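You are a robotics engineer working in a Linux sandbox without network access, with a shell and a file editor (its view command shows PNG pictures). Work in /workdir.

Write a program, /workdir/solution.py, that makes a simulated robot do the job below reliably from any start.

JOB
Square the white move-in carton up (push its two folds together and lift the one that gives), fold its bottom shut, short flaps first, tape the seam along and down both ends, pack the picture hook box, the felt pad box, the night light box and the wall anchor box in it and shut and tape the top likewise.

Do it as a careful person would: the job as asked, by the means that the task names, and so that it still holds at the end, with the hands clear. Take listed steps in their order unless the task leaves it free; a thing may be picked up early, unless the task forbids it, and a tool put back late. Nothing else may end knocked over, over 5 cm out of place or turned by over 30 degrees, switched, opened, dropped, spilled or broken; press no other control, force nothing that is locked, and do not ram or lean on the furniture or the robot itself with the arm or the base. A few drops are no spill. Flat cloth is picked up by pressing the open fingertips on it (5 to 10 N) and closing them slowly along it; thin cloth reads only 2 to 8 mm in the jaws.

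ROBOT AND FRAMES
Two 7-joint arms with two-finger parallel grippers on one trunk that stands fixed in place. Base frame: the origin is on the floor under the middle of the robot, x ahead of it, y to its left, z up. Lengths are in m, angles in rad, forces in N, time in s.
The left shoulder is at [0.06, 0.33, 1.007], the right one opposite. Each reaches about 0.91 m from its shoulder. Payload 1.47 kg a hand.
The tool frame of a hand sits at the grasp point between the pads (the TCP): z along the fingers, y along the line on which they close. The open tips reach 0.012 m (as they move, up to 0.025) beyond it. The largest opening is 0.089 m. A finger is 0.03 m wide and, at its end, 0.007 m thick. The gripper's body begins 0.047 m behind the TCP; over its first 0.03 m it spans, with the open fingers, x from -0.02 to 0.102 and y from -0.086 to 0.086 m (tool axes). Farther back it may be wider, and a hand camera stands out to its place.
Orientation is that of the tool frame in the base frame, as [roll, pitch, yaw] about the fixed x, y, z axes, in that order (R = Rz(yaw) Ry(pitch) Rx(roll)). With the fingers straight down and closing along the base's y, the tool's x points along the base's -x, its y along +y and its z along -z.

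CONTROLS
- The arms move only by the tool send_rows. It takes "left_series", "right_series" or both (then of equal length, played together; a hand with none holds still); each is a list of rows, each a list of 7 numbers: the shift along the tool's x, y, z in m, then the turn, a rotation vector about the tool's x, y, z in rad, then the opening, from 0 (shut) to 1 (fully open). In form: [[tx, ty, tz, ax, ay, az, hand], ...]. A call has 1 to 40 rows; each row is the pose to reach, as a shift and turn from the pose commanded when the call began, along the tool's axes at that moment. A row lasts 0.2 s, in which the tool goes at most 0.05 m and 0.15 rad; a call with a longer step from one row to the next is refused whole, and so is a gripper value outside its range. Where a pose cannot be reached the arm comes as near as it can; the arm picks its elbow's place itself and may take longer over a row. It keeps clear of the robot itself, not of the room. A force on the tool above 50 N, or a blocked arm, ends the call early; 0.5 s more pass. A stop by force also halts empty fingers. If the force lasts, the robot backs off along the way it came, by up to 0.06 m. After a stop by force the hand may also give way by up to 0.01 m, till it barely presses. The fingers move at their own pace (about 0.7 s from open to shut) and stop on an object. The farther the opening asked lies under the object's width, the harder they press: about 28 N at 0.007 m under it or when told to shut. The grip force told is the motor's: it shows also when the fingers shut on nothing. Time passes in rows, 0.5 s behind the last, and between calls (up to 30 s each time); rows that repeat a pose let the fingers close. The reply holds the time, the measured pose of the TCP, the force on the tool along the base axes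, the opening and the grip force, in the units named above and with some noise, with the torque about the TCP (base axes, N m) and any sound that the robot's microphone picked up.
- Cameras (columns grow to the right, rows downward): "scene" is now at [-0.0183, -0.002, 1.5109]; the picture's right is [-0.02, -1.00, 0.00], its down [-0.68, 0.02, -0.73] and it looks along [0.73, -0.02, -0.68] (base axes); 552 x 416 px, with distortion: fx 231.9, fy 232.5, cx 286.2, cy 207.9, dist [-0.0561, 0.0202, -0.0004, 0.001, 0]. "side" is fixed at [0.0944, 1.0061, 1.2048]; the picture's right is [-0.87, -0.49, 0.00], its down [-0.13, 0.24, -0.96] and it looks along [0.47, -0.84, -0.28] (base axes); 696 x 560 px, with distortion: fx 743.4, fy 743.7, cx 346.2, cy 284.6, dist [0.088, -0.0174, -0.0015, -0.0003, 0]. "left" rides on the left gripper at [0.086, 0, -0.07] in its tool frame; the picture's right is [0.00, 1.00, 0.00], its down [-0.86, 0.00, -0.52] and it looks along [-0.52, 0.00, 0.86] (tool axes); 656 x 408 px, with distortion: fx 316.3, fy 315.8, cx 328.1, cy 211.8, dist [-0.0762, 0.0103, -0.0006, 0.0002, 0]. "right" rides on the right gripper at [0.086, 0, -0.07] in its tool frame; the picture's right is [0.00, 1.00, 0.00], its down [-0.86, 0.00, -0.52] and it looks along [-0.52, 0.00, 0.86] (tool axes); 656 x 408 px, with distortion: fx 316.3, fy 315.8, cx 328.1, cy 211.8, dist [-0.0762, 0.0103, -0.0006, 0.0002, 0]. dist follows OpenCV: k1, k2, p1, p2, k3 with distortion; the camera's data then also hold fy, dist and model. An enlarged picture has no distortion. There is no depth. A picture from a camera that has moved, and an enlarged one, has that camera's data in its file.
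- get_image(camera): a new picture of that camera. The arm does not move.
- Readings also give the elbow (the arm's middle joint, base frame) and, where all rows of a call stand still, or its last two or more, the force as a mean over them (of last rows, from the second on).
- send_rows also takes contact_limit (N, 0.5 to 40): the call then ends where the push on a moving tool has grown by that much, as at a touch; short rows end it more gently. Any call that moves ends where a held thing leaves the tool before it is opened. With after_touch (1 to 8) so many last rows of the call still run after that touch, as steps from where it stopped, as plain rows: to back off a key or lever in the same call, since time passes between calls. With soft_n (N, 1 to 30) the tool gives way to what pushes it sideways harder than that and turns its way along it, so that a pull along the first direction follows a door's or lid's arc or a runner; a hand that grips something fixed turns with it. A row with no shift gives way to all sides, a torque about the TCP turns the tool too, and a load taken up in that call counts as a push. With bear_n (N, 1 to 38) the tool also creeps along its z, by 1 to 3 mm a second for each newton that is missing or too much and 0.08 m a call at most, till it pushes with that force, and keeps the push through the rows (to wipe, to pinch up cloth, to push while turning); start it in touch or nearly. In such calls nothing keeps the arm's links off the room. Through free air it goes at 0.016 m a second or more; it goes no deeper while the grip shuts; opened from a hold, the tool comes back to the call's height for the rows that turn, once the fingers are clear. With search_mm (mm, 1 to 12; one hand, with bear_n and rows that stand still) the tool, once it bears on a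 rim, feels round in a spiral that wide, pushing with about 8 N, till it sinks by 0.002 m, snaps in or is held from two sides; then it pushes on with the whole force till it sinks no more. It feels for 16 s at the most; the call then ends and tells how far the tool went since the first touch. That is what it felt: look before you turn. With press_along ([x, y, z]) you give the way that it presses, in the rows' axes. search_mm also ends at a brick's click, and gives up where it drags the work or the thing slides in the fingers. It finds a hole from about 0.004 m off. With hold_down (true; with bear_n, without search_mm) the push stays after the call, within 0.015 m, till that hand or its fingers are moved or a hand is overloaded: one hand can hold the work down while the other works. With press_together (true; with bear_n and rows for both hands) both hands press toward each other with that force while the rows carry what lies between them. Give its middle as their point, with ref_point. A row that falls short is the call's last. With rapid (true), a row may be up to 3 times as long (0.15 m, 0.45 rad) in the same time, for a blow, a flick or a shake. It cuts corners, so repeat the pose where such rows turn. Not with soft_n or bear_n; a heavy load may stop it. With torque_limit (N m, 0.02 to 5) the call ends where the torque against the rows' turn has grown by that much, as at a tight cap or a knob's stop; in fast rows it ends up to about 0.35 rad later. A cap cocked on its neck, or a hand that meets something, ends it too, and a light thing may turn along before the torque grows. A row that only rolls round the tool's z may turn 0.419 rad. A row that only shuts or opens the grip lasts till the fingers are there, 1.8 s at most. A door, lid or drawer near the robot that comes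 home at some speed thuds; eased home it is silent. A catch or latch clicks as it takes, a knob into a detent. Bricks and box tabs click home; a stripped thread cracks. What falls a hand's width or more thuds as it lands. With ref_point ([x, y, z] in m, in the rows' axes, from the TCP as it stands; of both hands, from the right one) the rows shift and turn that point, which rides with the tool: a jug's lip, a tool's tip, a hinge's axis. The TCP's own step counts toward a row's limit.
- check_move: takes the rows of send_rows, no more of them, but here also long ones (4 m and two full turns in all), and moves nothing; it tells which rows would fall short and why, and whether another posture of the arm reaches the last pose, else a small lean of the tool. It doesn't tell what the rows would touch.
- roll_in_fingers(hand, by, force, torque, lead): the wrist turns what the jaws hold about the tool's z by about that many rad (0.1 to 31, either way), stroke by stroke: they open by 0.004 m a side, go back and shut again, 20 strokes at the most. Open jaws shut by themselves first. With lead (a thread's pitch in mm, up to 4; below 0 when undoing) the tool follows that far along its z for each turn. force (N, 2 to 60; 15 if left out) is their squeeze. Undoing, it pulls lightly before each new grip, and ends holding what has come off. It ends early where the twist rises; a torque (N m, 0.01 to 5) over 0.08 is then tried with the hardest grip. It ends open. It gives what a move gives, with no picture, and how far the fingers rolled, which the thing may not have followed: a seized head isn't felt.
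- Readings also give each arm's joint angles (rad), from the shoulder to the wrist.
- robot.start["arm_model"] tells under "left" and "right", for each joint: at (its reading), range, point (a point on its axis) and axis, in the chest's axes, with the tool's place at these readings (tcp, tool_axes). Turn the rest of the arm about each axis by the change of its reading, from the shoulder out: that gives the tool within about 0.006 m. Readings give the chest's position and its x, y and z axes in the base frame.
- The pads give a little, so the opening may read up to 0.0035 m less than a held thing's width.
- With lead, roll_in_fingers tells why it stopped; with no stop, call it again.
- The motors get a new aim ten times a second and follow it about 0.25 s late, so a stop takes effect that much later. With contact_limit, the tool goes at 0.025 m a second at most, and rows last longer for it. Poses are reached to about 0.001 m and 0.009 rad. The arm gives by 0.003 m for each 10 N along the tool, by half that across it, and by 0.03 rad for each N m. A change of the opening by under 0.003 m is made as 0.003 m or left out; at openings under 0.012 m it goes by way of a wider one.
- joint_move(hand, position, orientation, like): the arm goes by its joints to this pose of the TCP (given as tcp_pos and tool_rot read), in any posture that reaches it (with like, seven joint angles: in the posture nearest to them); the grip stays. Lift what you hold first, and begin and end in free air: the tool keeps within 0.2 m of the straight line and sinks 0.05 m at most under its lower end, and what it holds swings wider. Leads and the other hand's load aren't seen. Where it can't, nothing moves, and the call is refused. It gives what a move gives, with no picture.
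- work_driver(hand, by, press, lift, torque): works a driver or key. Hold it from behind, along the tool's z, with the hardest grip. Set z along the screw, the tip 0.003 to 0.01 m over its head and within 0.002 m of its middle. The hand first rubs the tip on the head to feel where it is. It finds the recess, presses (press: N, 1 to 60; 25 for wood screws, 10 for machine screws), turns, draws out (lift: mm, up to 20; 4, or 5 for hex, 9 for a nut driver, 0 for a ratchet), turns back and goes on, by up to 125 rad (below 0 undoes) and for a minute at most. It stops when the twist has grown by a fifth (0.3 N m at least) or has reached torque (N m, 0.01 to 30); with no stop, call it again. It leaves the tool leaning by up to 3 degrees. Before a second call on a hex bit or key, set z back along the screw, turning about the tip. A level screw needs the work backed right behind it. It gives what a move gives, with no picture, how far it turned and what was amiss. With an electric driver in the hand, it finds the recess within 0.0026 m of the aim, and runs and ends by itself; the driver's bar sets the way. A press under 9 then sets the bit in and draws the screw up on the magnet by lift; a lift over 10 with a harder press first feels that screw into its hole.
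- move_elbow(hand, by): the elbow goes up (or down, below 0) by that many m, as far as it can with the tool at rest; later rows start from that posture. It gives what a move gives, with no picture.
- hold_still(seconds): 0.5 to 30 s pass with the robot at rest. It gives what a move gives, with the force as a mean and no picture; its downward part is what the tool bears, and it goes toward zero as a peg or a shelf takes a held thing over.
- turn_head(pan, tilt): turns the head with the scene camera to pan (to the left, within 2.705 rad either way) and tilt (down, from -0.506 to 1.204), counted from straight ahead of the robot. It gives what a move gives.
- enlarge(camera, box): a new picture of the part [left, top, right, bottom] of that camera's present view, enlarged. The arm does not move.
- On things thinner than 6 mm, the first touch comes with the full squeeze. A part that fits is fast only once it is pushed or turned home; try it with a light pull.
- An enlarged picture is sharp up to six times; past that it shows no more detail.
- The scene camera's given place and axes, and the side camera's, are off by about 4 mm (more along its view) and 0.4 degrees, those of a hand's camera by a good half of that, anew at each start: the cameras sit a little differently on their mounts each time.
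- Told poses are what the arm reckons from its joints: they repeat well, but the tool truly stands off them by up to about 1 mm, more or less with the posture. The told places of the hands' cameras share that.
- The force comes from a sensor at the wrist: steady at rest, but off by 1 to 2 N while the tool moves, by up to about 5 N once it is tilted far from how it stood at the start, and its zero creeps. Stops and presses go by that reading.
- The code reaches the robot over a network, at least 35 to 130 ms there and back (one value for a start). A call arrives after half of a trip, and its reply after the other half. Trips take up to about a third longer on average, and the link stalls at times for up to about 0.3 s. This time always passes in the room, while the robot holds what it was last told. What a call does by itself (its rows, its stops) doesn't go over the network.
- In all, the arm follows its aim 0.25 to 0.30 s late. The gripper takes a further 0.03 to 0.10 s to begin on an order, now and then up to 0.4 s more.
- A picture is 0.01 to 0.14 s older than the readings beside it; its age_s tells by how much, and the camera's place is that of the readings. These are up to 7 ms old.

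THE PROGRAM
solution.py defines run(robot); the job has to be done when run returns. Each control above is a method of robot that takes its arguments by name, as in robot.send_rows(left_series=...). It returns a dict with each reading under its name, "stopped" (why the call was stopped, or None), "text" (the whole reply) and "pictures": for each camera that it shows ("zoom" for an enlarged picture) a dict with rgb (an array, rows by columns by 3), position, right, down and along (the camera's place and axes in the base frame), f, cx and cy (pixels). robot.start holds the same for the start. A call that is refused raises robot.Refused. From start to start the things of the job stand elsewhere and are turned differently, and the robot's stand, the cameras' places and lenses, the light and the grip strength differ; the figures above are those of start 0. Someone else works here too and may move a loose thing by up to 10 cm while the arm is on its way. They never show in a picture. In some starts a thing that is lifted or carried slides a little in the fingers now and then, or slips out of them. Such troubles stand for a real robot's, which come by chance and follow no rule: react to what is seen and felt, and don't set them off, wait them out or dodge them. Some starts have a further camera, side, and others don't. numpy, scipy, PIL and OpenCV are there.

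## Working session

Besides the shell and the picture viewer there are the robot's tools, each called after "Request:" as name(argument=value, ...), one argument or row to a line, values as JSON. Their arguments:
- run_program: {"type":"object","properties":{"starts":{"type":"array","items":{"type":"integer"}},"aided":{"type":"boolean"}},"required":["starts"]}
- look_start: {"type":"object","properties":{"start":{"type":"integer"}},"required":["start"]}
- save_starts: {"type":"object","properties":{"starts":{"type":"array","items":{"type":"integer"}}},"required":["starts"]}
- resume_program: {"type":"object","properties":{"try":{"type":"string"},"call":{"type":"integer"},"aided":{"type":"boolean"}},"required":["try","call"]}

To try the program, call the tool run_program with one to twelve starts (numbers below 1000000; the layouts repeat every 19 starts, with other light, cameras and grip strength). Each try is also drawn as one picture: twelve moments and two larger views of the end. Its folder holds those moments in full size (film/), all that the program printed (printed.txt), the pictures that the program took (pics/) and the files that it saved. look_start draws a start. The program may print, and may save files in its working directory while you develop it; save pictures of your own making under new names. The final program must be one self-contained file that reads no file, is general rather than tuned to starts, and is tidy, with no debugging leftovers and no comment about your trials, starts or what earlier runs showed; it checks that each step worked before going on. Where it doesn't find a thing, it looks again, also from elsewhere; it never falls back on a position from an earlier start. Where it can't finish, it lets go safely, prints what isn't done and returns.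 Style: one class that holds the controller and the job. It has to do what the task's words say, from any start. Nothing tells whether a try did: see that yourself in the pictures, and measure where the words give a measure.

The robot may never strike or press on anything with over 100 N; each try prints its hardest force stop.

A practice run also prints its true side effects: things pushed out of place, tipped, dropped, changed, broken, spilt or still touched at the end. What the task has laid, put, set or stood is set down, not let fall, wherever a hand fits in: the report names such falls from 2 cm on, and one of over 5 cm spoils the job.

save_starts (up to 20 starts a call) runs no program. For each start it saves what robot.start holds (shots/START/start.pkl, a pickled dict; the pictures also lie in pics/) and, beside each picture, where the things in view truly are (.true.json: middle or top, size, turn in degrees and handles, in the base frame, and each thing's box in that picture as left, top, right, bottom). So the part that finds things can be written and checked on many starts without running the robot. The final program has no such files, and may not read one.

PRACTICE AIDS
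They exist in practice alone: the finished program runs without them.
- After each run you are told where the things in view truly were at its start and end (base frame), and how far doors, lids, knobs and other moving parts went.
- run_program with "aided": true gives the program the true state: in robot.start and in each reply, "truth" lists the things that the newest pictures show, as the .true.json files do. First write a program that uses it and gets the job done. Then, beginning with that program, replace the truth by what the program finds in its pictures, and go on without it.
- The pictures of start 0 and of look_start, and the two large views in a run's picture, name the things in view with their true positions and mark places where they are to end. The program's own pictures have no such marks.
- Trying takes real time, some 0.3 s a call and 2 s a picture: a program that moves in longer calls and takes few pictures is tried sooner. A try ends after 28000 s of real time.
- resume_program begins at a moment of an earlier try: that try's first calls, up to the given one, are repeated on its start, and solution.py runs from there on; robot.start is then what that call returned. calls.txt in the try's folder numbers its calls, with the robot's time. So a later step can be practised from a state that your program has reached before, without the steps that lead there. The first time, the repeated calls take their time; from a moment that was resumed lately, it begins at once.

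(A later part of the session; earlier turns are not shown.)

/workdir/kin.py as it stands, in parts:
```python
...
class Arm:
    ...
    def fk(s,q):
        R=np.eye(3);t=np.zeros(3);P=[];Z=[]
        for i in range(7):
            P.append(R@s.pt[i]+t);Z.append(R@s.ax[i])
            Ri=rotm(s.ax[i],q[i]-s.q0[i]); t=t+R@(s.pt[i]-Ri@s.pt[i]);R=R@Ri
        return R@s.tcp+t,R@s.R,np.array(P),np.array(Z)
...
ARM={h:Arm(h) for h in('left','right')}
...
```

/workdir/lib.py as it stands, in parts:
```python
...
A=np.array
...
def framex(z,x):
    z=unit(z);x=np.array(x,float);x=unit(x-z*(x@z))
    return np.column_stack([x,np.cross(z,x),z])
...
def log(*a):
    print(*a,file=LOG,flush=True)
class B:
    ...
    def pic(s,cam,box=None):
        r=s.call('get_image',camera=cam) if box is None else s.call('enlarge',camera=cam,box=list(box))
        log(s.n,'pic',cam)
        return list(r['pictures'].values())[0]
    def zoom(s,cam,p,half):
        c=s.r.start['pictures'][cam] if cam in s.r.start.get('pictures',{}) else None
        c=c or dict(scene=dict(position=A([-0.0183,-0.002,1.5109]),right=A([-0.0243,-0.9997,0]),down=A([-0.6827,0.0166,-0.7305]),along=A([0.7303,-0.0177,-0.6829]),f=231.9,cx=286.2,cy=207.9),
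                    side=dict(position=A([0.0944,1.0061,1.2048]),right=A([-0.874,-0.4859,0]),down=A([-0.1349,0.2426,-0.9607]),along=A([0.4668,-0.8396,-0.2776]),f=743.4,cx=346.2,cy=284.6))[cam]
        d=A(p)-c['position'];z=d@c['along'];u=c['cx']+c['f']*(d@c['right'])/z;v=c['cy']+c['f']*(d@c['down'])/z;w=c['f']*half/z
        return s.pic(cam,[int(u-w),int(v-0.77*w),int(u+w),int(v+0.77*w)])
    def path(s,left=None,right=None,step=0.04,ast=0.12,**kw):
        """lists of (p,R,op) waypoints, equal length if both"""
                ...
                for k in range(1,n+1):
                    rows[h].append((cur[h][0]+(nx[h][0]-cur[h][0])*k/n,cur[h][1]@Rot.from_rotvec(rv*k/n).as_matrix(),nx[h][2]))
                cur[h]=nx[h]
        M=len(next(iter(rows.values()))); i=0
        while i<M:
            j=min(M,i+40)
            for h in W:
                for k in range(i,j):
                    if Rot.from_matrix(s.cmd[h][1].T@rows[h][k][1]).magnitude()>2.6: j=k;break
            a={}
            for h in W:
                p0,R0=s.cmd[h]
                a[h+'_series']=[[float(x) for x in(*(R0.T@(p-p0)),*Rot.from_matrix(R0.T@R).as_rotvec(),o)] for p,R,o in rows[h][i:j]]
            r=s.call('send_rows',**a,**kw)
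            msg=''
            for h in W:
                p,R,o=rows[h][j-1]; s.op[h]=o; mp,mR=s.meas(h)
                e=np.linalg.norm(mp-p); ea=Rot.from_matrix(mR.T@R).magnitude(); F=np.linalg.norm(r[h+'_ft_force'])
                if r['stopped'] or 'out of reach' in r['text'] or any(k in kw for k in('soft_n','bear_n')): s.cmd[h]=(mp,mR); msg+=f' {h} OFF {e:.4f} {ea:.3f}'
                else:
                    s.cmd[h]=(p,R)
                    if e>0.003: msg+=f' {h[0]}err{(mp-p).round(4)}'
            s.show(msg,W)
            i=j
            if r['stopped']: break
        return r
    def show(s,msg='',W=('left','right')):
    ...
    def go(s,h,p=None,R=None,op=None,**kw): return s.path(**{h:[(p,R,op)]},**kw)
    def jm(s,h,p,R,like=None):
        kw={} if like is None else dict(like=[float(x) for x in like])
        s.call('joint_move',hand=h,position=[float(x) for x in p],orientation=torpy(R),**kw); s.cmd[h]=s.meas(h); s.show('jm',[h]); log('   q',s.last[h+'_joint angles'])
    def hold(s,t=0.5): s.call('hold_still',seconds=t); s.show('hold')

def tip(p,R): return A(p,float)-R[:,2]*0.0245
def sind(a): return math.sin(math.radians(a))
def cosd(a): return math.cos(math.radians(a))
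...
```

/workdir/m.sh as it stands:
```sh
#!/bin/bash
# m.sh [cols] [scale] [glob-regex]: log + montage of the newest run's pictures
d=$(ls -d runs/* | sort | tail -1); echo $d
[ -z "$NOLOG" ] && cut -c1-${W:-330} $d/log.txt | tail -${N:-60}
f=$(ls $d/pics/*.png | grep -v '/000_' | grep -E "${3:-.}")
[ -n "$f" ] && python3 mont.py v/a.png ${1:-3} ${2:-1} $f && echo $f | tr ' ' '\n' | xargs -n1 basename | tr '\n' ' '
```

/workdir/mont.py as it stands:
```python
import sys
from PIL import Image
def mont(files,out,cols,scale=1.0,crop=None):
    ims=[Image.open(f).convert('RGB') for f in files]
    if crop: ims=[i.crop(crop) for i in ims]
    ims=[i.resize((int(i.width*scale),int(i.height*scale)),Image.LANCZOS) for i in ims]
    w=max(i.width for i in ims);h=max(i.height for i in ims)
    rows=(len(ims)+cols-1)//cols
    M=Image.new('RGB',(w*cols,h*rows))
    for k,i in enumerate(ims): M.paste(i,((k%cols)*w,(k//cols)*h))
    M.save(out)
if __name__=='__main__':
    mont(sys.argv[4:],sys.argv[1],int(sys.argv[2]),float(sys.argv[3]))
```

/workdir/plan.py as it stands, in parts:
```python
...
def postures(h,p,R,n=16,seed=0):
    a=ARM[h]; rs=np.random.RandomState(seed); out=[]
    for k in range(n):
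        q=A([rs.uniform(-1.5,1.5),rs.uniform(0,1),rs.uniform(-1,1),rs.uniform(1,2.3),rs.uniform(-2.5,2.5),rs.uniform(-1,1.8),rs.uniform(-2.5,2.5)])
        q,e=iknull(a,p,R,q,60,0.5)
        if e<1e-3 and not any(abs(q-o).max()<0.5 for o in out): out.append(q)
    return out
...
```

View /workdir/v/scenes.png

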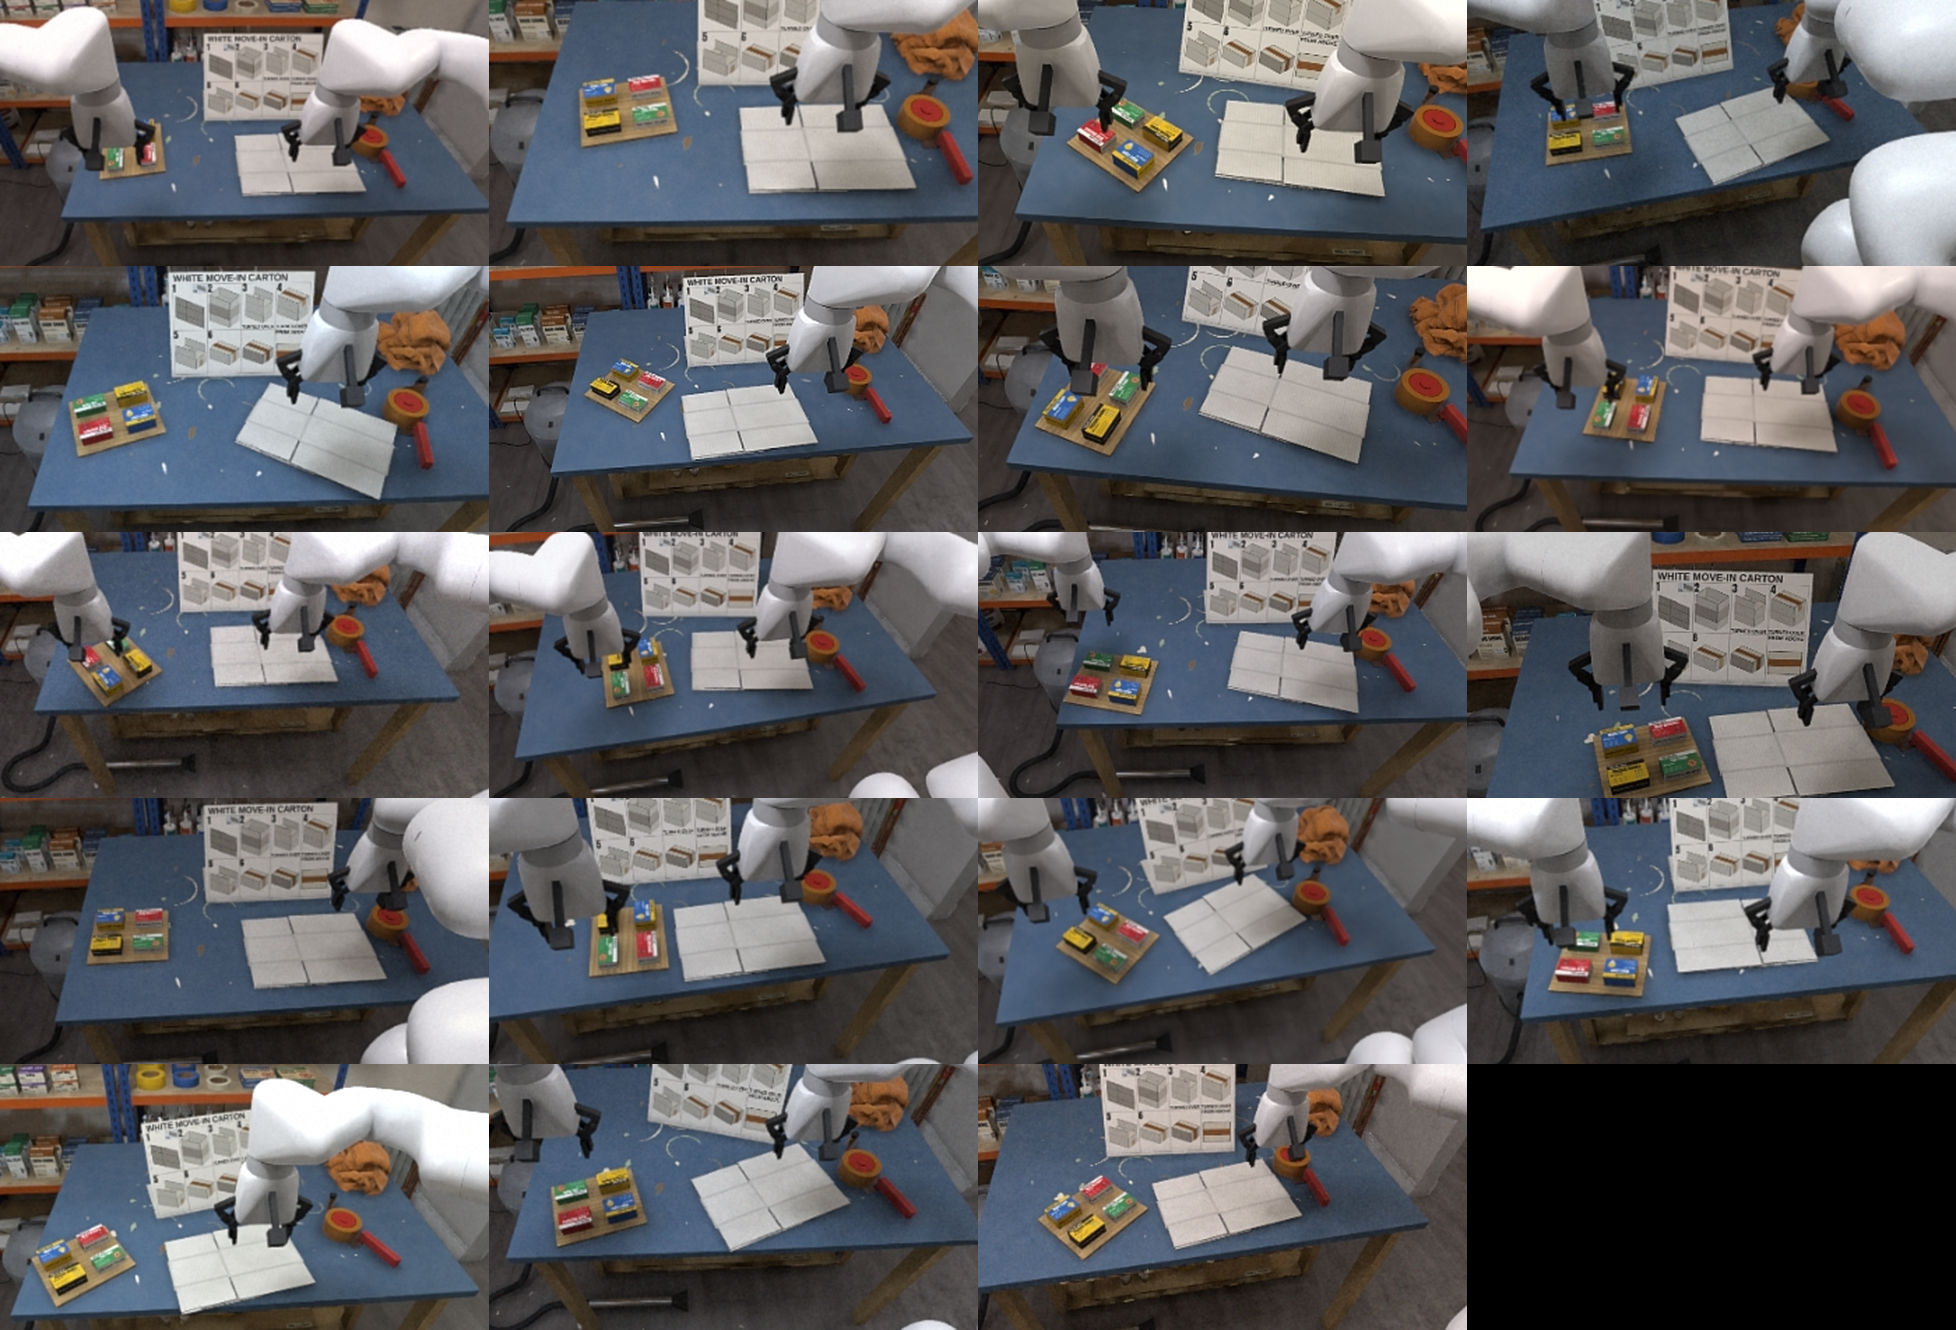

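```bash
cd /workdir; cat > t.py <<'EOF'
from plan import *
F=framex([0,0,-1],[1,0,0])
for h,p in(('left',[0.45,0.25,1.05]),('right',[0.45,-0.35,1.05]),('left',[0.56,-0.12,0.78]),('right',[0.56,-0.49,0.78])):
    for q in postures(h,A(p),F): print(h,p,q.round(2),ARM[h].fk(q)[2][3].round(2))
EOF
python3 t.py
python3 - <<'EOF'
import re
s=open('/workdir/lib.py').read()
s=s.replace("if Rot.from_matrix(s.cmd[h][1].T@rows[h][k][1]).magnitude()>2.6: j=k;break","if k>i and Rot.from_matrix(s.cmd[h][1].T@rows[h][k][1]).magnitude()>2.6: j=k;break")
s=s.replace("            if r['stopped']: break\n        return r","            if r['stopped'] or 'out of reach' in r['text']: break\n        return r")
s=s.replace("        log(s.n,'pic',cam)\n","")
s=s.replace("        c=s.r.start['pictures'][cam] if cam in s.r.start.get('pictures',{}) else None\n","        c=s.cams.get(cam)\n        if c is None: c=s.cams[cam]=s.pic(cam)\n")
s=s.replace("        s.T={}\n","        s.T={}; s.cams={k:v for k,v in robot.start.get('pictures',{}).items() if k in('scene','side')}\n")
s=re.sub(r"        c=c or dict\(scene.*?\[cam\]\n","",s,flags=re.S)
s+='''FWD=framex([0,0,-1],[1,0,0])
'''
open('/workdir/lib.py','w').write(s)
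EOF
sed -n 40,56p lib.py
```

```text
left [0.45, 0.25, 1.05] [-0.   -0.28  0.18  2.09  0.05  1.33  0.16] [0.03 0.32 1.3 ]
left [0.45, 0.25, 1.05] [ 0.87 -0.34 -0.57  2.08 -0.18  1.35  0.37] [0.05 0.39 1.3 ]
left [0.45, 0.25, 1.05] [ 1.12  0.64 -1.51  1.54 -2.5  -1.56  2.76] [0.18 0.19 1.24]
left [0.45, 0.25, 1.05] [ 2.43 -0.63 -1.65  1.54  2.52 -1.55 -2.37] [0.23 0.41 1.24]
left [0.45, 0.25, 1.05] [-2.02 -0.68  1.58  1.55 -2.46 -1.58  2.72] [0.19 0.18 1.23]
right [0.45, -0.35, 1.05] [-0.16 -0.3   0.1   2.11  0.03  1.33 -0.08] [ 0.02 -0.32  1.3 ]
right [0.45, -0.35, 1.05] [ 0.72 -0.39 -0.64  2.1  -0.23  1.36  0.16] [ 0.03 -0.4   1.29]
right [0.45, -0.35, 1.05] [ 0.87  0.5  -1.36  1.56 -2.65 -1.48  2.63] [ 0.2  -0.25  1.26]
right [0.45, -0.35, 1.05] [ 2.13 -0.65 -1.58  1.58  2.5  -1.55 -2.58] [ 0.2  -0.45  1.24]
right [0.45, -0.35, 1.05] [-2.23 -0.63  1.6   1.58 -2.51 -1.55  2.5 ] [ 0.21 -0.23  1.24]
left [0.56, -0.12, 0.78] [ 0.69  0.92  0.07  1.21 -0.07  1.01  0.77] [0.26 0.16 1.14]
left [0.56, -0.12, 0.78] [ 0.34  1.04  0.66  1.18 -0.63  1.12  1.02] [0.31 0.21 1.12]
left [0.56, -0.12, 0.78] [-1.92 -1.13  2.25  1.16  0.85  1.21  0.36] [0.19 0.08 1.1 ]
right [0.56, -0.49, 0.78] [-0.36  0.45  0.05  2.02 -0.03  0.67 -0.29] [ 0.23 -0.39  1.25]
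right [0.56, -0.49, 0.78] [ 0.11  1.1  -0.9   1.24 -2.29 -1.18  2.32] [ 0.34 -0.34  1.11]
right [0.56, -0.49, 0.78] [ 2.32 -1.23 -2.    1.27  2.04 -1.3  -2.83] [ 0.29 -0.5   1.09]
right [0.56, -0.49, 0.78] [-2.94 -1.22  2.    1.27 -2.05 -1.29  2.21] [ 0.35 -0.32  1.09]
right [0.56, -0.49, 0.78] [-0.48  0.96  0.34  1.19  2.82 -1.05  3.03] [ 0.31 -0.44  1.13]
        if 'left_tcp_pos' in r: s.last=r
        return r
    def pic(s,cam,box=None):
        r=s.call('get_image',camera=cam) if box is None else s.call('enlarge',camera=cam,box=list(box))
        return list(r['pictures'].values())[0]
    def zoom(s,cam,p,half):
        c=s.cams.get(cam)
        if c is None: c=s.cams[cam]=s.pic(cam)
        d=A(p)-c['position'];z=d@c['along'];u=c['cx']+c['f']*(d@c['right'])/z;v=c['cy']+c['f']*(d@c['down'])/z;w=c['f']*half/z
        return s.pic(cam,[int(u-w),int(v-0.77*w),int(u+w),int(v+0.77*w)])
    def path(s,left=None,right=None,step=0.04,ast=0.12,**kw):
        """lists of (p,R,op) waypoints, equal length if both"""
        W={h:w for h,w in(('left',left),('right',right)) if w}
        N=len(next(iter(W.values()))); rows={h:[] for h in W}; cur={h:(*s.cmd[h],s.op[h]) for h in W}
        for i in range(N):
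            nx={}
            n=1
```

```bash
cd /workdir; cat >> lib.py <<'EOF'
def reach(g): return math.sqrt(0.055**2-(g/2-0.009)**2)-0.0298
def home(b):
    for hh,y in(('right',-0.36),('left',0.25)): b.jm(hh,[0.45,y,1.05],FWD,like=[0,-0.28,0,2.09,0,1.33,0])
EOF
cat > e.py <<'EOF'
def run(robot):
    b=B(robot); home(b)
    b.zoom('scene',[0.6,-0.25,0.85],0.35)
    C=b.T['C']; c=A(C['centre']); u=A([cosd(C['yaw']),sind(C['yaw']),0]); h=np.cross(Z,u); c=c-0.03*h
    a=20; g=0.05
    Rr=framex(-u*sind(a)-Z*cosd(a),h); n=u*cosd(a)-Z*sind(a); Rl=framex(u*sind(35)-Z*cosd(35),h)
    def notch(ph,pre=0.004):
        Cc=c+u*(0.11+0.15*cosd(ph)+0.002)+Z*(0.15*sind(ph)+0.009*cosd(ph/2)**8+0.002)
        drop=min(0.017,0.008+ph*0.0003)
        L=Cc-Z*drop-u*(drop*min(sind(a)/cosd(a),cosd(ph)/max(1e-3,sind(ph)))+pre)
        return L-n*g/2-Rr[:,2]*reach(g)
    pl=tip(c-u*0.115+Z*0.004,Rl)
    b.path(left=[(pl+Z*0.15-u*0.03,Rl,0),(pl-u*0.015+Z*0.02,),(pl-u*0.015,)],right=[(notch(0,-0.012)+Z*0.15,Rr,g/0.089),(notch(0,-0.012)+Z*0.02,),(notch(0,-0.012),)])
    b.path(left=[(pl,)],right=[(notch(0,0.0),)],step=0.005)
    b.go('right',notch(0,0.02),contact_limit=8,step=0.002)
    pre=(notch(0,0)-b.cmd['right'][0])@u+0.004; log('pre',pre)
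    b.zoom('scene',[0.6,-0.25,0.85],0.35)
    for a0,a1 in((0,10),(10,20),(20,30),(30,50),(50,70),(70,90),(90,100)):
        b.path(right=[(notch(x,pre*max(0,1-x/60)),) for x in range(a0,a1+1,5)])
    b.zoom('scene',[0.6,-0.25,0.85],0.35)
    b.go('left',pl-u*0.08+Z*0.06)
    b.go('left',pl-u*0.2+Z*0.2)
    for top in(120,140):
        b.path(right=[(notch(x,0),) for x in range(100,top+1,5)])
        b.zoom('scene',[0.6,-0.25,0.85],0.35)
        b.path(right=[(notch(x,0),) for x in range(top,99,-5)])
        if top>130:
            b.path(right=[(notch(x,0),) for x in range(100,69,-5)]+[(notch(60,-0.02)+Z*0.04,)])
            b.hold(2)
    b.zoom('scene',[0.6,-0.25,0.85],0.35)
EOF
cat lib.py e.py > solution.py
```

```text
(no output)
```

Request:
run_program(
  starts=[1],
  aided=true,
)

```text
start 1: the program ran to its end; ended at 42 s after 26 calls; force stops 1, the hardest at 54 N; side effects: none; picture: runs/013_start1/film.png
truly, at the start (base frame, m): picture hook box middle [0.652, 0.213, 0.766], turned -79.0 degrees; white move-in carton inside top [0.545, -0.23, 0.818], turned -90.0 degrees; felt pad box middle [0.674, 0.099, 0.763], turned -79.0 degrees; night light box middle [0.75, 0.233, 0.768], turned -79.0 degrees; wall anchor box middle [0.772, 0.119, 0.765], turned -79.0 degrees; white move-in carton left bottom flap middle [0.505, -0.195, 0.748], turned to 0.0 degrees (shut 90.0, open 0.0); white move-in carton front bottom flap middle [0.501, -0.23, 0.742], turned to 0.0 degrees (shut 90.0, open 0.0); white move-in carton left wall middle [0.59, -0.195, 0.748], turned to 2.0 degrees (shut 90.0, open 0.0); white move-in carton back bottom flap middle [0.501, -0.38, 0.751], turned to 0.0 degrees (shut 90.0, open 0.0); white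 move-in carton right bottom flap middle [0.505, -0.415, 0.744], turned to -0.0 degrees (shut 90.0, open 0.0); white move-in carton back wall middle [0.59, -0.38, 0.751], turned to 178.0 degrees (shut 90.0, open 0.0); white move-in carton left top flap middle [0.675, -0.195, 0.748], turned to 0.0 degrees (shut 90.0, open 0.0); white move-in carton front top flap middle [0.679, -0.23, 0.742], turned to 0.0 degrees (shut 90.0, open 0.0); white move-in carton right wall middle [0.59, -0.415, 0.744], turned to 2.0 degrees (shut 90.0, open 0.0); white move-in carton back top flap middle [0.679, -0.38, 0.751], turned to 0.0 degrees (shut 90.0, open 0.0); white move-in carton right top flap middle [0.675, -0.415, 0.744], turned to -0.0 degrees (shut 90.0, open 0.0)
truly, at the end (base frame, m): white move-in carton middle [0.602, -0.167, 0.742], turned -91.0 degrees; picture hook box middle [0.652, 0.213, 0.766], turned -79.0 degrees; white move-in carton inside top [0.558, -0.166, 0.819], turned -91.0 degrees; felt pad box middle [0.674, 0.099, 0.763], turned -79.0 degrees; night light box middle [0.75, 0.233, 0.768], turned -79.0 degrees; wall anchor box middle [0.772, 0.119, 0.765], turned -79.0 degrees; white move-in carton right wall middle [0.6, -0.352, 0.744], turned to 2.0 degrees (shut 90.0, open 0.0); white move-in carton right bottom flap middle [0.515, -0.35, 0.744], turned to -0.0 degrees (shut 90.0, open 0.0); white move-in carton back wall middle [0.6, -0.316, 0.751], turned to 178.0 degrees (shut 90.0, open 0.0); white move-in carton back bottom flap middle [0.511, -0.315, 0.751], turned to 0.4 degrees (shut 90.0, open 0.0); white move-in carton right top flap middle [0.684, -0.353, 0.744], turned to -0.0 degrees (shut 90.0, open 0.0); red tape gun middle [0.619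, -0.575, 0.769], turned 0.0 degrees; white move-in carton back top flap middle [0.689, -0.318, 0.751], turned to 0.3 degrees (shut 90.0, open 0.0); spares board middle [0.712, 0.166, 0.744], turned -79.0 degrees; white move-in carton front bottom flap middle [0.514, -0.165, 0.742], turned to -0.0 degrees (shut 90.0, open 0.0); white move-in carton front top flap middle [0.691, -0.168, 0.742], turned to -0.0 degrees (shut 90.0, open 0.0)
truly, parts that move: white move-in carton left bottom flap turns from 90 (shut) to 0 (open) degrees: 0 at the start, 0 to 0.2 on the way, 0.2 at the end; white move-in carton front bottom flap turns from 90 (shut) to 0 (open) degrees: 0 at the start, 0 to 0 on the way, -0 at the end; white move-in carton left wall turns from 90 (shut) to 0 (open) degrees: 2 at the start, 2 to 2.1 on the way, 2 at the end; white move-in carton back bottom flap turns from 90 (shut) to 0 (open) degrees: 0 at the start, 0 to 0.4 on the way, 0.4 at the end; white move-in carton right bottom flap turns from 90 (shut) to 0 (open) degrees: -0 at the start, -0 to -0 on the way, -0 at the end; white move-in carton back wall turns from 90 (shut) to 0 (open) degrees: 178 at the start, 178 to 178 on the way, 178 at the end; white move-in carton left top flap turns from 90 (shut) to 0 (open) degrees: 0 at the start, 0 to 0.2 on the way, 0.2 at the end; white move-in carton front top flap turns from 90 (shut) to 0 (open) degrees: 0 at the start, 0 to 0 on the way, -0 at the end
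```

```bash
cd /workdir; ./m.sh 3 0.7
```

```text
runs/013_start1
1 t=3.5 R[0.4501, -0.3604, 1.0498] F[0.1, 0.2, 0.1] w0.0888 jm | lw=2 rw=2
   q [-0.017, -0.3, -0.052, 2.11, -0.014, 1.328, -0.068]
2 t=6.9 L[0.4497, 0.2497, 1.0501] F[0.1, 0.2, -0.1] w0.0888 jm | lw=2 rw=2
   q [0.072, -0.279, 0.117, 2.089, 0.031, 1.328, 0.175]
4 t=10.6 L[0.5596, -0.0862, 0.7669] F[-0.2, 0.8, -0.9] w0.0 R[0.5587, -0.4859, 0.775] F[0.0, 0.1, 0.1] w0.0499  | C[0.59, -0.23, 0.742]y-90.0t0 lw=2 rw=2
5 t=11.8 L[0.5591, -0.1011, 0.7657] F[-0.2, 1.0, -1.0] w0.0 R[0.5591, -0.4739, 0.7753] F[0.0, 0.0, 0.1] w0.0499  | C[0.59, -0.23, 0.742]y-90.0t0 lw=2 rw=2
6 t=14.9 R[0.5588, -0.4608, 0.7753] F[-0.1, -1.4, 0.3] w0.0504  right OFF 0.0075 0.009 stopped in row 10 (right hand): the force on the tool changed by as much as was asked; the | C[0.591, -0.218, 0.742]y-90.0t0 lw=2 rw=2
pre 0.01660126295881897
8 t=16.2 R[0.5597, -0.4581, 0.7975] F[0.2, -4.1, -0.3] w0.0508  | C[0.591, -0.217, 0.748]y-90.0t3 lw=2 rw=2
9 t=17.4 R[0.5598, -0.4545, 0.8188] F[0.0, -6.3, 0.2] w0.0512  rerr[-0.0002 -0.0034 -0.0005] | C[0.592, -0.215, 0.755]y-90.0t7 lw=2 rw=2
10 t=18.7 R[0.56, -0.4479, 0.8401] F[0.0, -8.8, 1.1] w0.0516  rerr[ 0.     -0.0062  0.0013] | C[0.592, -0.212, 0.761]y-90.0t10 lw=2.1 rw=2
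11 t=20.3 R[0.5611, -0.4256, 0.8798] F[-0.3, -14.6, 3.8] w0.0528  rerr[ 0.0011 -0.0118  0.0038] | C[0.594, -0.197, 0.773]y-90.0t16 lw=2 rw=2
12 t=21.9 R[0.5625, -0.3976, 0.9096] F[-0.7, -31.0, 10.8] w0.0564  rerr[ 0.0025 -0.0262  0.0098] | C[0.597, -0.181, 0.782]y-91.0t21 lw=2.1 rw=2
13 t=23.7 R[0.5654, -0.3728, 0.9224] F[-0.1, -0.4, 0.1] w0.0556  right OFF 0.0491 0.088 stopped in row 5 (right hand): the force on the tool passed its limit at 54 N (the reading | C[0.602, -0.164, 0.762]y-91.0t10 lw=2 rw=2
14 t=25.1 R[0.5602, -0.3027, 0.9069] F[0.1, 0.0, 0.1] w0.0496  | C[0.602, -0.167, 0.742]y-91.0t0 lw=2 rw=2
16 t=26.6 L[0.5753, 0.0047, 0.842] F[-0.2, 0.6, -1.0] w0.0  lerr[0.0153 0.0256 0.0159] | C[0.602, -0.167, 0.742]y-91.0t0 lw=2 rw=2
17 t=28.2 L[0.5713, 0.1218, 0.9847] F[-1.0, 1.0, -1.1] w0.0  lerr[0.0113 0.0227 0.0186] | C[0.602, -0.167, 0.742]y-91.0t0 lw=2 rw=2
18 t=29.8 R[0.5598, -0.2613, 0.8898] F[0.2, 0.0, 0.2] w0.0496  | C[0.602, -0.167, 0.742]y-91.0t0 lw=2 rw=2
20 t=31.5 R[0.5601, -0.3034, 0.9072] F[-0.1, 0.2, 0.1] w0.0496  | C[0.602, -0.167, 0.742]y-91.0t0 lw=2 rw=2
21 t=34.0 R[0.5607, -0.2306, 0.8566] F[0.0, -0.1, 0.2] w0.0496  rerr[0.0007 0.0011 0.0032] | C[0.602, -0.167, 0.742]y-91.0t0 lw=2 rw=2
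23 t=36.5 R[0.56, -0.3034, 0.9071] F[-0.1, 0.0, 0.0] w0.0496  | C[0.602, -0.167, 0.742]y-91.0t0 lw=2 rw=2
24 t=38.9 R[0.5595, -0.4158, 0.9299] F[0.2, 0.1, 0.1] w0.0496  | C[0.602, -0.167, 0.742]y-91.0t0 rw=2
25 t=41.5 L[0.5717, 0.1215, 0.9847] F[-0.3, 0.8, -1.3] w0.0 R[0.5596, -0.4158, 0.93] F[-0.1, 0.1, 0.2] w0.0496 hold | C[0.602, -0.167, 0.742]y-91.0t0 rw=2
004_zoom.png 009_zoom.png 018_zoom.png 023_zoom.png 027_zoom.png 032_zoom.png 
```

View /workdir/v/a.png

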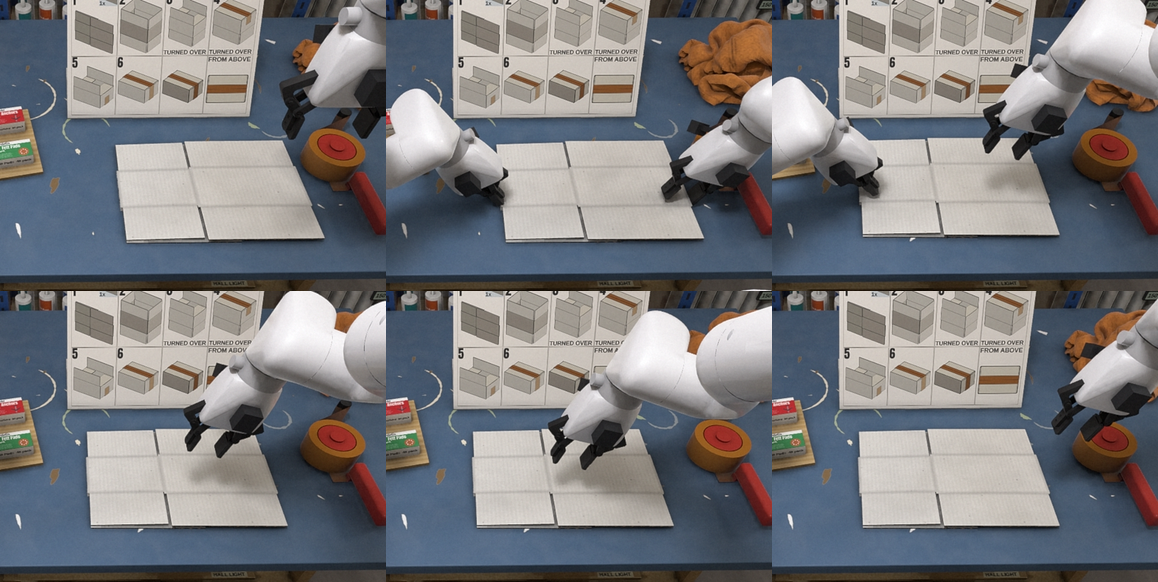

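```bash
cd /workdir; cut -c1-260 runs/004_start1/log.txt | head -24; sed -n '/^def run/,$p' runs/004_start1/solution.py; echo ------; cut -c1-260 runs/005_start1/log.txt;  sed -n '/^def run/,$p' runs/005_start1/solution.py
```

```text
1 pic scene None kbf=0 ktf=0 kw=178 fbf=0 ftf=0 lbf=0 ltf=0 lw=2 rbf=-0 rtf=-0 rw=2
2 t=4.8 L[0.59, -0.0895, 0.8235] F[-0.2, 0.8, -0.6] w0.0 R[0.5603, -0.5093, 0.8752] F[0.0, 0.2, 0.2] w0.0   | kbf=0 kw=178 fbf=0 ftf=0 lbf=0 ltf=0 lw=2 rbf=-0 rtf=-0 rw=2 gun[0.619, -0.575, 0.769]y0.0t0
3 t=6.0 L[0.5904, -0.0889, 0.7786] F[0.1, 0.8, -0.7] w0.0 R[0.5602, -0.5092, 0.7799] F[0.0, 0.2, 0.1] w0.0   | kbf=0 kw=178 fbf=0 ftf=0 lbf=0 ltf=0 lw=2 rbf=-0 rtf=-0 rw=2 gun[0.619, -0.575, 0.769]y0.0t0
4 t=8.5 L[0.5897, -0.0896, 0.7645] F[-0.2, 0.5, 0.1] w0.0  left OFF 0.0118 0.004 stopped in row 10 (left hand): the force on the tool changed by as much as was asked; the commanded pose now lies on the row's line, as far along as the tool got stopped in row 10
5 t=11.2 R[0.5601, -0.51, 0.7645] F[0.0, 0.1, 0.4] w0.0  right OFF 0.0095 0.001 stopped in row 11 (right hand): the force on the tool changed by as much as was asked; the commanded pose now lies on the row's line, as far along as the tool got stopped in row 11
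6 pic scene [277, 134, 464, 277] C[0.59, -0.23, 0.742]y-90.0t0 kbf=0 kw=178 fbf=0 lbf=0 ltf=0 lw=2 rbf=-0 rtf=-0 rw=2 gun[0.619, -0.575, 0.769]y0.0t0
7 pic side [223, 221, 601, 512] C[0.59, -0.23, 0.742]y-90.0t0 kbf=0 kw=178 fbf=0 lbf=0 ltf=0 lw=2 rbf=-0 rtf=-0 rw=2 gun[0.619, -0.575, 0.769]y0.0t0
8 pic left None C[0.59, -0.23, 0.742]y-90.0t0 kbf=0 kw=178 fbf=0 lbf=0 ltf=0 lw=2 rbf=-0 rtf=-0 rw=2 gun[0.619, -0.575, 0.769]y0.0t0
9 pic right None C[0.59, -0.23, 0.742]y-90.0t0 kbf=0 kw=178 fbf=0 lbf=0 ltf=0 lw=2 rbf=-0 rtf=-0 rw=2 gun[0.619, -0.575, 0.769]y0.0t0
def run(robot):
    b=B(robot)
    b.pic('scene')
    cx,cy=0.59,-0.23
    yl=cy+0.11; yr=cy-0.26
    tl=25
    zl=A([0,-math.sin(math.radians(tl)),-math.cos(math.radians(tl))])
    RL=framex(zl,[-1,0,0]); RR=framex([0,0,-1],[-1,0,0])
    def tip(p,R): return A(p)-R[:,2]*0.025
    b.path(left=[(tip([cx,yl+0.02,0.80],RL),RL,0)],right=[(tip([cx-0.03,yr-0.02,0.85],RR),RR,0)])
    b.path(left=[(tip([cx,yl+0.02,0.755],RL),RL,0)],right=[(tip([cx-0.03,yr-0.02,0.755],RR),RR,0)])
    b.go('left',tip([cx,yl+0.02,0.73],RL),contact_limit=3,step=0.002)
    b.go('right',tip([cx-0.03,yr-0.02,0.73],RR),contact_limit=3,step=0.002)
    b.zoom('scene',[cx,cy-0.05,0.78],0.3)
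    b.zoom('side',[cx,cy-0.05,0.78],0.22)
    b.pic('left');b.pic('right')
------
1 t=12.4 L[0.5898, -0.1014, 0.7656] F[0.0, 0.6, -0.8] w0.0 R[0.5604, -0.4993, 0.7657] F[0.2, 0.0, 0.0] w0.0  | kbf=0 kw=178 fbf=0 ftf=0 lbf=0 ltf=0 lw=2 rbf=-0 rtf=-0 rw=2 gun[0.619, -0.575, 0.769]y0.0t0
2 t=13.2 R[0.5698, -0.4998, 0.7646] F[-0.7, -0.3, 1.3] w0.0  | kbf=0 kw=178 fbf=0 ftf=0 lbf=0 ltf=0 lw=2 rbf=-0 rtf=-0 rw=2 gun[0.619, -0.575, 0.769]y0.0t0
3 t=15.2 R[0.5696, -0.4929, 0.7658] F[-0.1, -1.0, -0.1] w0.0  right OFF 0.0129 0.009 stopped in row 7 (right hand): the force on the tool changed by as much as was asked; the  | kbf=0 kw=178 fbf=0 ftf=0 lbf=0 ltf=0 lw=2 rbf=-0 rtf=-0 rw=2 gun[0.619, -0.575, 0.
4 t=16.3 L[0.5914, -0.0974, 0.7656] F[-0.3, 1.6, -0.2] w0.0 R[0.5707, -0.4938, 0.7656] F[0.0, -0.9, 0.0] w0.0 hold | kbf=0 kw=178 fbf=0 ftf=0 lbf=0 ltf=0 lw=2 rbf=-0 rtf=-0 rw=2 gun[0.619, -0.575, 0.769]y0.0t0
5 t=17.9 R[0.5705, -0.4925, 0.7756] F[-0.2, -2.4, -0.4] w0.0  | kbf=0 kw=178 fbf=0 ftf=0 lbf=0 ltf=0 lw=2 rbf=-0 rtf=-0 rw=2 gun[0.619, -0.575, 0.769]y0.0t0
6 t=19.6 R[0.5702, -0.4908, 0.7908] F[-0.2, -2.9, -0.1] w0.0  | kbf=0 kw=178 fbf=0 ftf=0 lbf=0 ltf=0 lw=2 rbf=-0 rtf=-0 rw=2 gun[0.619, -0.575, 0.769]y0.0t0
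7 t=21.2 R[0.5697, -0.484, 0.8216] F[-0.3, -7.3, 0.9] w0.0  | kbf=0 kw=178 fbf=0 ftf=0 lbf=0 ltf=0 lw=2.1 rbf=-0 rtf=-0 rw=2.1 gun[0.619, -0.575, 0.769]y0.0t0
8 t=22.8 R[0.5699, -0.4509, 0.8648] F[0.0, -3.7, 1.3] w0.0  | kbf=0 ktf=0 kw=135.8 fbf=0 ftf=0 lbf=0 ltf=0 lw=44.2 rbf=-0 rtf=-0 rw=44.2
9 t=24.5 R[0.571, -0.3966, 0.9001] F[0.4, -5.1, 7.7] w0.0  | kbf=0 ktf=0 kw=110.8 fbf=0 ftf=0 lbf=0 ltf=0 lw=69.3 rbf=-0 rtf=-0 rw=69.3
10 t=26.1 R[0.5717, -0.347, 0.9098] F[0.8, -7.9, 12.2] w0.0  right OFF 0.0107 0.011 | kbf=0 ktf=0 kw=86.7 fbf=0 ftf=0 lbf=0 ltf=0 lw=93.3 rbf=-0 rtf=-0 rw=93.3
11 pic scene [277, 175, 425, 289] C[0.594, -0.236, 0.742]y-91.0t0 kbf=0 ktf=0 kw=85.9 fbf=0 lbf=0 ltf=0 lw=94.2 rbf=-0 rtf=-0 rw=94.2
12 t=27.9 R[0.5715, -0.3936, 0.909] F[0.0, -0.2, 0.8] w0.0  right OFF 0.0700 0.031 stops so far: 1, the hardest at 55 N stopped in row 6 (right hand): the force on the tool passed its limit at 55 N (the reading | C[0.595, -0.225, 0.742]y-92.0t0 kbf=0 ktf=0 kw=
13 t=28.9 R[0.5711, -0.4575, 0.958] F[-0.1, 0.1, 0.3] w0.0  right OFF 0.0040 0.007 stops so far: 1, the hardest at 55 N | C[0.595, -0.226, 0.742]y-92.0t0 kbf=0 ktf=0 kw=140 fbf=0.1 ftf=0.1 lbf=0 ltf=0 lw=40 rbf=-0 rw=40
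14 t=31.5 L[0.5913, -0.0982, 0.7657] F[0.0, 0.7, -0.9] w0.0 R[0.5708, -0.4576, 0.9574] F[-0.1, 0.1, 0.2] w0.0 hold stops so far: 1, the hardest at 55 N | C[0.595, -0.226, 0.742]y-92.0t0 kbf=0 ktf=0 kw=140 fbf=0.1 ftf=0.1 lbf=0 ltf=0 lw=40 rbf=-0 rw=40
15 t=42.1 L[0.5913, -0.0982, 0.7657] F[0.0, 0.6, -0.9] w0.0 R[0.5708, -0.4576, 0.9574] F[0.0, 0.1, 0.2] w0.0 hold stops so far: 1, the hardest at 55 N | C[0.595, -0.226, 0.742]y-92.0t0 kbf=0 ktf=0 kw=140 fbf=0.1 ftf=0.1 lbf=0 ltf=0 lw=40 rbf=-0 rw=40
16 pic scene [277, 175, 425, 289] C[0.595, -0.226, 0.742]y-92.0t0 kbf=0 ktf=0 kw=140 fbf=0.1 ftf=0.1 lbf=0 ltf=0 lw=40 rbf=-0 rw=40
def run(robot):
    b=B(robot)
    cx,cy=0.59,-0.23
    yl=cy+0.11; yr=cy-0.26
    RL=b.cmd['left'][1]; RR=DOWN
    b.path(left=[([cx,-0.0895-0.012,0.7655],RL,0)],right=[([cx-0.03,-0.50,0.7655],RR,0)])
    b.go('right',[cx-0.02,-0.50,0.7655])
    b.go('right',[cx-0.02,-0.48,0.7655],contact_limit=6,step=0.002)
    b.hold()
    p0=b.cmd['right'][0]
    def arc(a): return p0+[0,0.15*(cosd(2)-cosd(a))+0.001,0.15*(sind(a)-sind(2))]
    for lo,hi in((2,6),(6,12),(12,24),(24,45),(45,70),(70,90)):
        b.path(right=[(arc(a)-[0,0,0.01*max(0,a-30)/60],) for a in np.linspace(lo,hi,6)[1:]])
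    b.zoom('scene',[cx,cy-0.05,0.8],0.3)
    b.path(right=[(arc(a)-[0,0.01,0.01],) for a in np.linspace(90,50,8)])
    b.go('right',b.cmd['right'][0]+[0,-0.06,0.05])
    b.hold(2);b.hold(10)
    b.zoom('scene',[cx,cy-0.05,0.8],0.3)
```

```bash
cd /workdir; cat runs/013_start1/calls.txt | head -5 | cut -c1-150; cat > e.py <<'EOF'
def run(robot):
    b=B(robot)
    b.zoom('scene',[0.6,-0.25,0.85],0.35)
    C=b.T['C']; c=A(C['centre']); u=A([cosd(C['yaw']),sind(C['yaw']),0]); h=np.cross(Z,u); c=c-0.03*h; c[2]=0.7435
    a=20; g=0.05
    Rr=framex(-u*sind(a)-Z*cosd(a),h); n=u*cosd(a)-Z*sind(a); Rl=framex(u*sind(15)-Z*cosd(15),h)
    def notch(ph,pre=0.004):
        P=c+u*(0.11+0.15*cosd(ph))+Z*0.15*sind(ph)
        drop=np.interp(ph,[25,70],[-0.0008,0.0135])
        L=P-Z*drop+u*(0.0035*sind(ph)-max(0,drop)*min(sind(a)/cosd(a),cosd(ph)/max(1e-3,sind(ph))))-(u*cosd(min(ph,45))+Z*sind(min(ph,45))*(ph>10))*pre
        return L-n*g/2-Rr[:,2]*reach(g)
    pl=tip(c-u*0.116,Rl)
    b.path(left=[(pl+Z*0.15-u*0.03,Rl,0),(pl-u*0.015+Z*0.02,),(pl-u*0.015+Z*0.005,)],right=[(notch(2,-0.012)+Z*0.15,Rr,g/0.089),(notch(2,-0.012)+Z*0.02,),(notch(2,-0.012),)])
    b.go('left',pl-u*0.015-Z*0.01,contact_limit=2,step=0.002)
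    pl[2]=b.cmd['left'][0][2]+0.0003
    b.path(left=[(pl,)],right=[(notch(2,0.0),)],step=0.005)
    b.path(left=[(pl+u*0.008,)],right=[(notch(2,0.008),)],step=0.003)
    b.zoom('scene',[0.6,-0.25,0.85],0.35)
    for a0,a1 in((2,5),(5,10),(10,20),(20,30),(30,50),(50,70),(70,90),(90,100)):
        b.path(right=[(notch(x,np.interp(x,[20,60],[0.008,0])),) for x in np.linspace(a0,a1,5)[1:]],left=[(pl+u*np.interp(x,[20,60],[0.008,0]),) for x in np.linspace(a0,a1,5)[1:]])
        if np.linalg.norm(b.last['right_ft_force'])>25: return
    b.zoom('scene',[0.6,-0.25,0.85],0.35)
    b.go('left',pl-u*0.08+Z*0.06)
    b.go('left',pl-u*0.2+Z*0.2)
    for top in(120,140):
        b.path(right=[(notch(x,0),) for x in range(100,top+1,5)])
        b.zoom('scene',[0.6,-0.25,0.85],0.35)
        b.path(right=[(notch(x,0),) for x in range(top,99,-5)])
        if top>130:
            b.path(right=[(notch(x,0),) for x in range(100,69,-5)]+[(notch(60,-0.02)+Z*0.04,)])
            b.hold(2)
    b.zoom('scene',[0.6,-0.25,0.85],0.35)
EOF
cat lib.py e.py > solution.py
```

```text
1 3.5 s joint_move
2 6.9 s joint_move
3 6.9 s enlarge
4 10.6 s send_rows
5 11.8 s send_rows
```

Request:
resume_program(
  try="013_start1",
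  call=2,
  aided=true,
)

```text
start 1: the program ran to its end; ended at 43 s after 27 calls; force stops 0; side effects: none; picture: runs/014_start1/film.png
truly, at the start (base frame, m): picture hook box middle [0.652, 0.213, 0.766], turned -79.0 degrees; white move-in carton inside top [0.545, -0.23, 0.818], turned -90.0 degrees; felt pad box middle [0.674, 0.099, 0.763], turned -79.0 degrees; night light box middle [0.75, 0.233, 0.768], turned -79.0 degrees; wall anchor box middle [0.772, 0.119, 0.765], turned -79.0 degrees; white move-in carton left bottom flap middle [0.505, -0.195, 0.748], turned to 0.0 degrees (shut 90.0, open 0.0); white move-in carton front bottom flap middle [0.501, -0.23, 0.742], turned to 0.0 degrees (shut 90.0, open 0.0); white move-in carton left wall middle [0.59, -0.195, 0.748], turned to 2.0 degrees (shut 90.0, open 0.0); white move-in carton back bottom flap middle [0.501, -0.38, 0.751], turned to 0.0 degrees (shut 90.0, open 0.0); white move-in carton right bottom flap middle [0.505, -0.415, 0.744], turned to -0.0 degrees (shut 90.0, open 0.0); white move-in carton back wall middle [0.59, -0.38, 0.751], turned to 178.0 degrees (shut 90.0, open 0.0); white move-in carton left top flap middle [0.675, -0.195, 0.748], turned to 0.0 degrees (shut 90.0, open 0.0); white move-in carton front top flap middle [0.679, -0.23, 0.742], turned to 0.0 degrees (shut 90.0, open 0.0); white move-in carton right wall middle [0.59, -0.415, 0.744], turned to 2.0 degrees (shut 90.0, open 0.0); white move-in carton back top flap middle [0.679, -0.38, 0.751], turned to 0.0 degrees (shut 90.0, open 0.0); white move-in carton right top flap middle [0.675, -0.415, 0.744], turned to -0.0 degrees (shut 90.0, open 0.0)
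truly, at the end (base frame, m): white move-in carton middle [0.595, -0.231, 0.742], turned -91.0 degrees; picture hook box middle [0.652, 0.213, 0.766], turned -79.0 degrees; white move-in carton inside top [0.55, -0.231, 0.818], turned -91.0 degrees; felt pad box middle [0.674, 0.099, 0.763], turned -79.0 degrees; night light box middle [0.75, 0.233, 0.768], turned -79.0 degrees; wall anchor box middle [0.772, 0.119, 0.765], turned -79.0 degrees; white move-in carton right wall middle [0.592, -0.365, 0.815], turned to 73.1 degrees (shut 90.0, open 0.0); white move-in carton right bottom flap middle [0.507, -0.363, 0.815], turned to -0.0 degrees (shut 90.0, open 0.0); white move-in carton back wall middle [0.594, -0.275, 0.889], turned to 106.9 degrees (shut 90.0, open 0.0); white move-in carton back bottom flap middle [0.505, -0.273, 0.889], turned to 0.0 degrees (shut 90.0, open 0.0); white move-in carton right top flap middle [0.677, -0.366, 0.815], turned to -0.0 degrees (shut 90.0, open 0.0); white move-in carton back top flap middle [0.683, -0.276, 0.889], turned to 0.0 degrees (shut 90.0, open 0.0); red tape gun middle [0.619, -0.575, 0.769], turned 0.0 degrees; spares board middle [0.712, 0.166, 0.744], turned -79.0 degrees; white move-in carton left wall middle [0.596, -0.141, 0.816], turned to 73.1 degrees (shut 90.0, open 0.0); white move-in carton left bottom flap middle [0.511, -0.14, 0.816], turned to -0.0 degrees (shut 90.0, open 0.0)
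truly, parts that move: white move-in carton left bottom flap turns from 90 (shut) to 0 (open) degrees: 0 at the start, 0 to 0 on the way, -0 at the end; white move-in carton front bottom flap turns from 90 (shut) to 0 (open) degrees: 0 at the start, 0 to 0.4 on the way, 0.4 at the end; white move-in carton left wall turns from 90 (shut) to 0 (open) degrees: 2 at the start, 2 to 135 on the way, 73.1 at the end; white move-in carton back bottom flap turns from 90 (shut) to 0 (open) degrees: 0 at the start, 0 to 0 on the way, 0 at the end; white move-in carton right bottom flap turns from 90 (shut) to 0 (open) degrees: -0 at the start, -0 to -0 on the way, -0 at the end; white move-in carton back wall turns from 90 (shut) to 0 (open) degrees: 178 at the start, 45 to 178 on the way, 106.9 at the end; white move-in carton left top flap turns from 90 (shut) to 0 (open) degrees: 0 at the start, 0 to 0 on the way, -0 at the end; white move-in carton front top flap turns from 90 (shut) to 0 (open) degrees: 0 at the start, 0 to 0.5 on the way, 0.5 at the end
```

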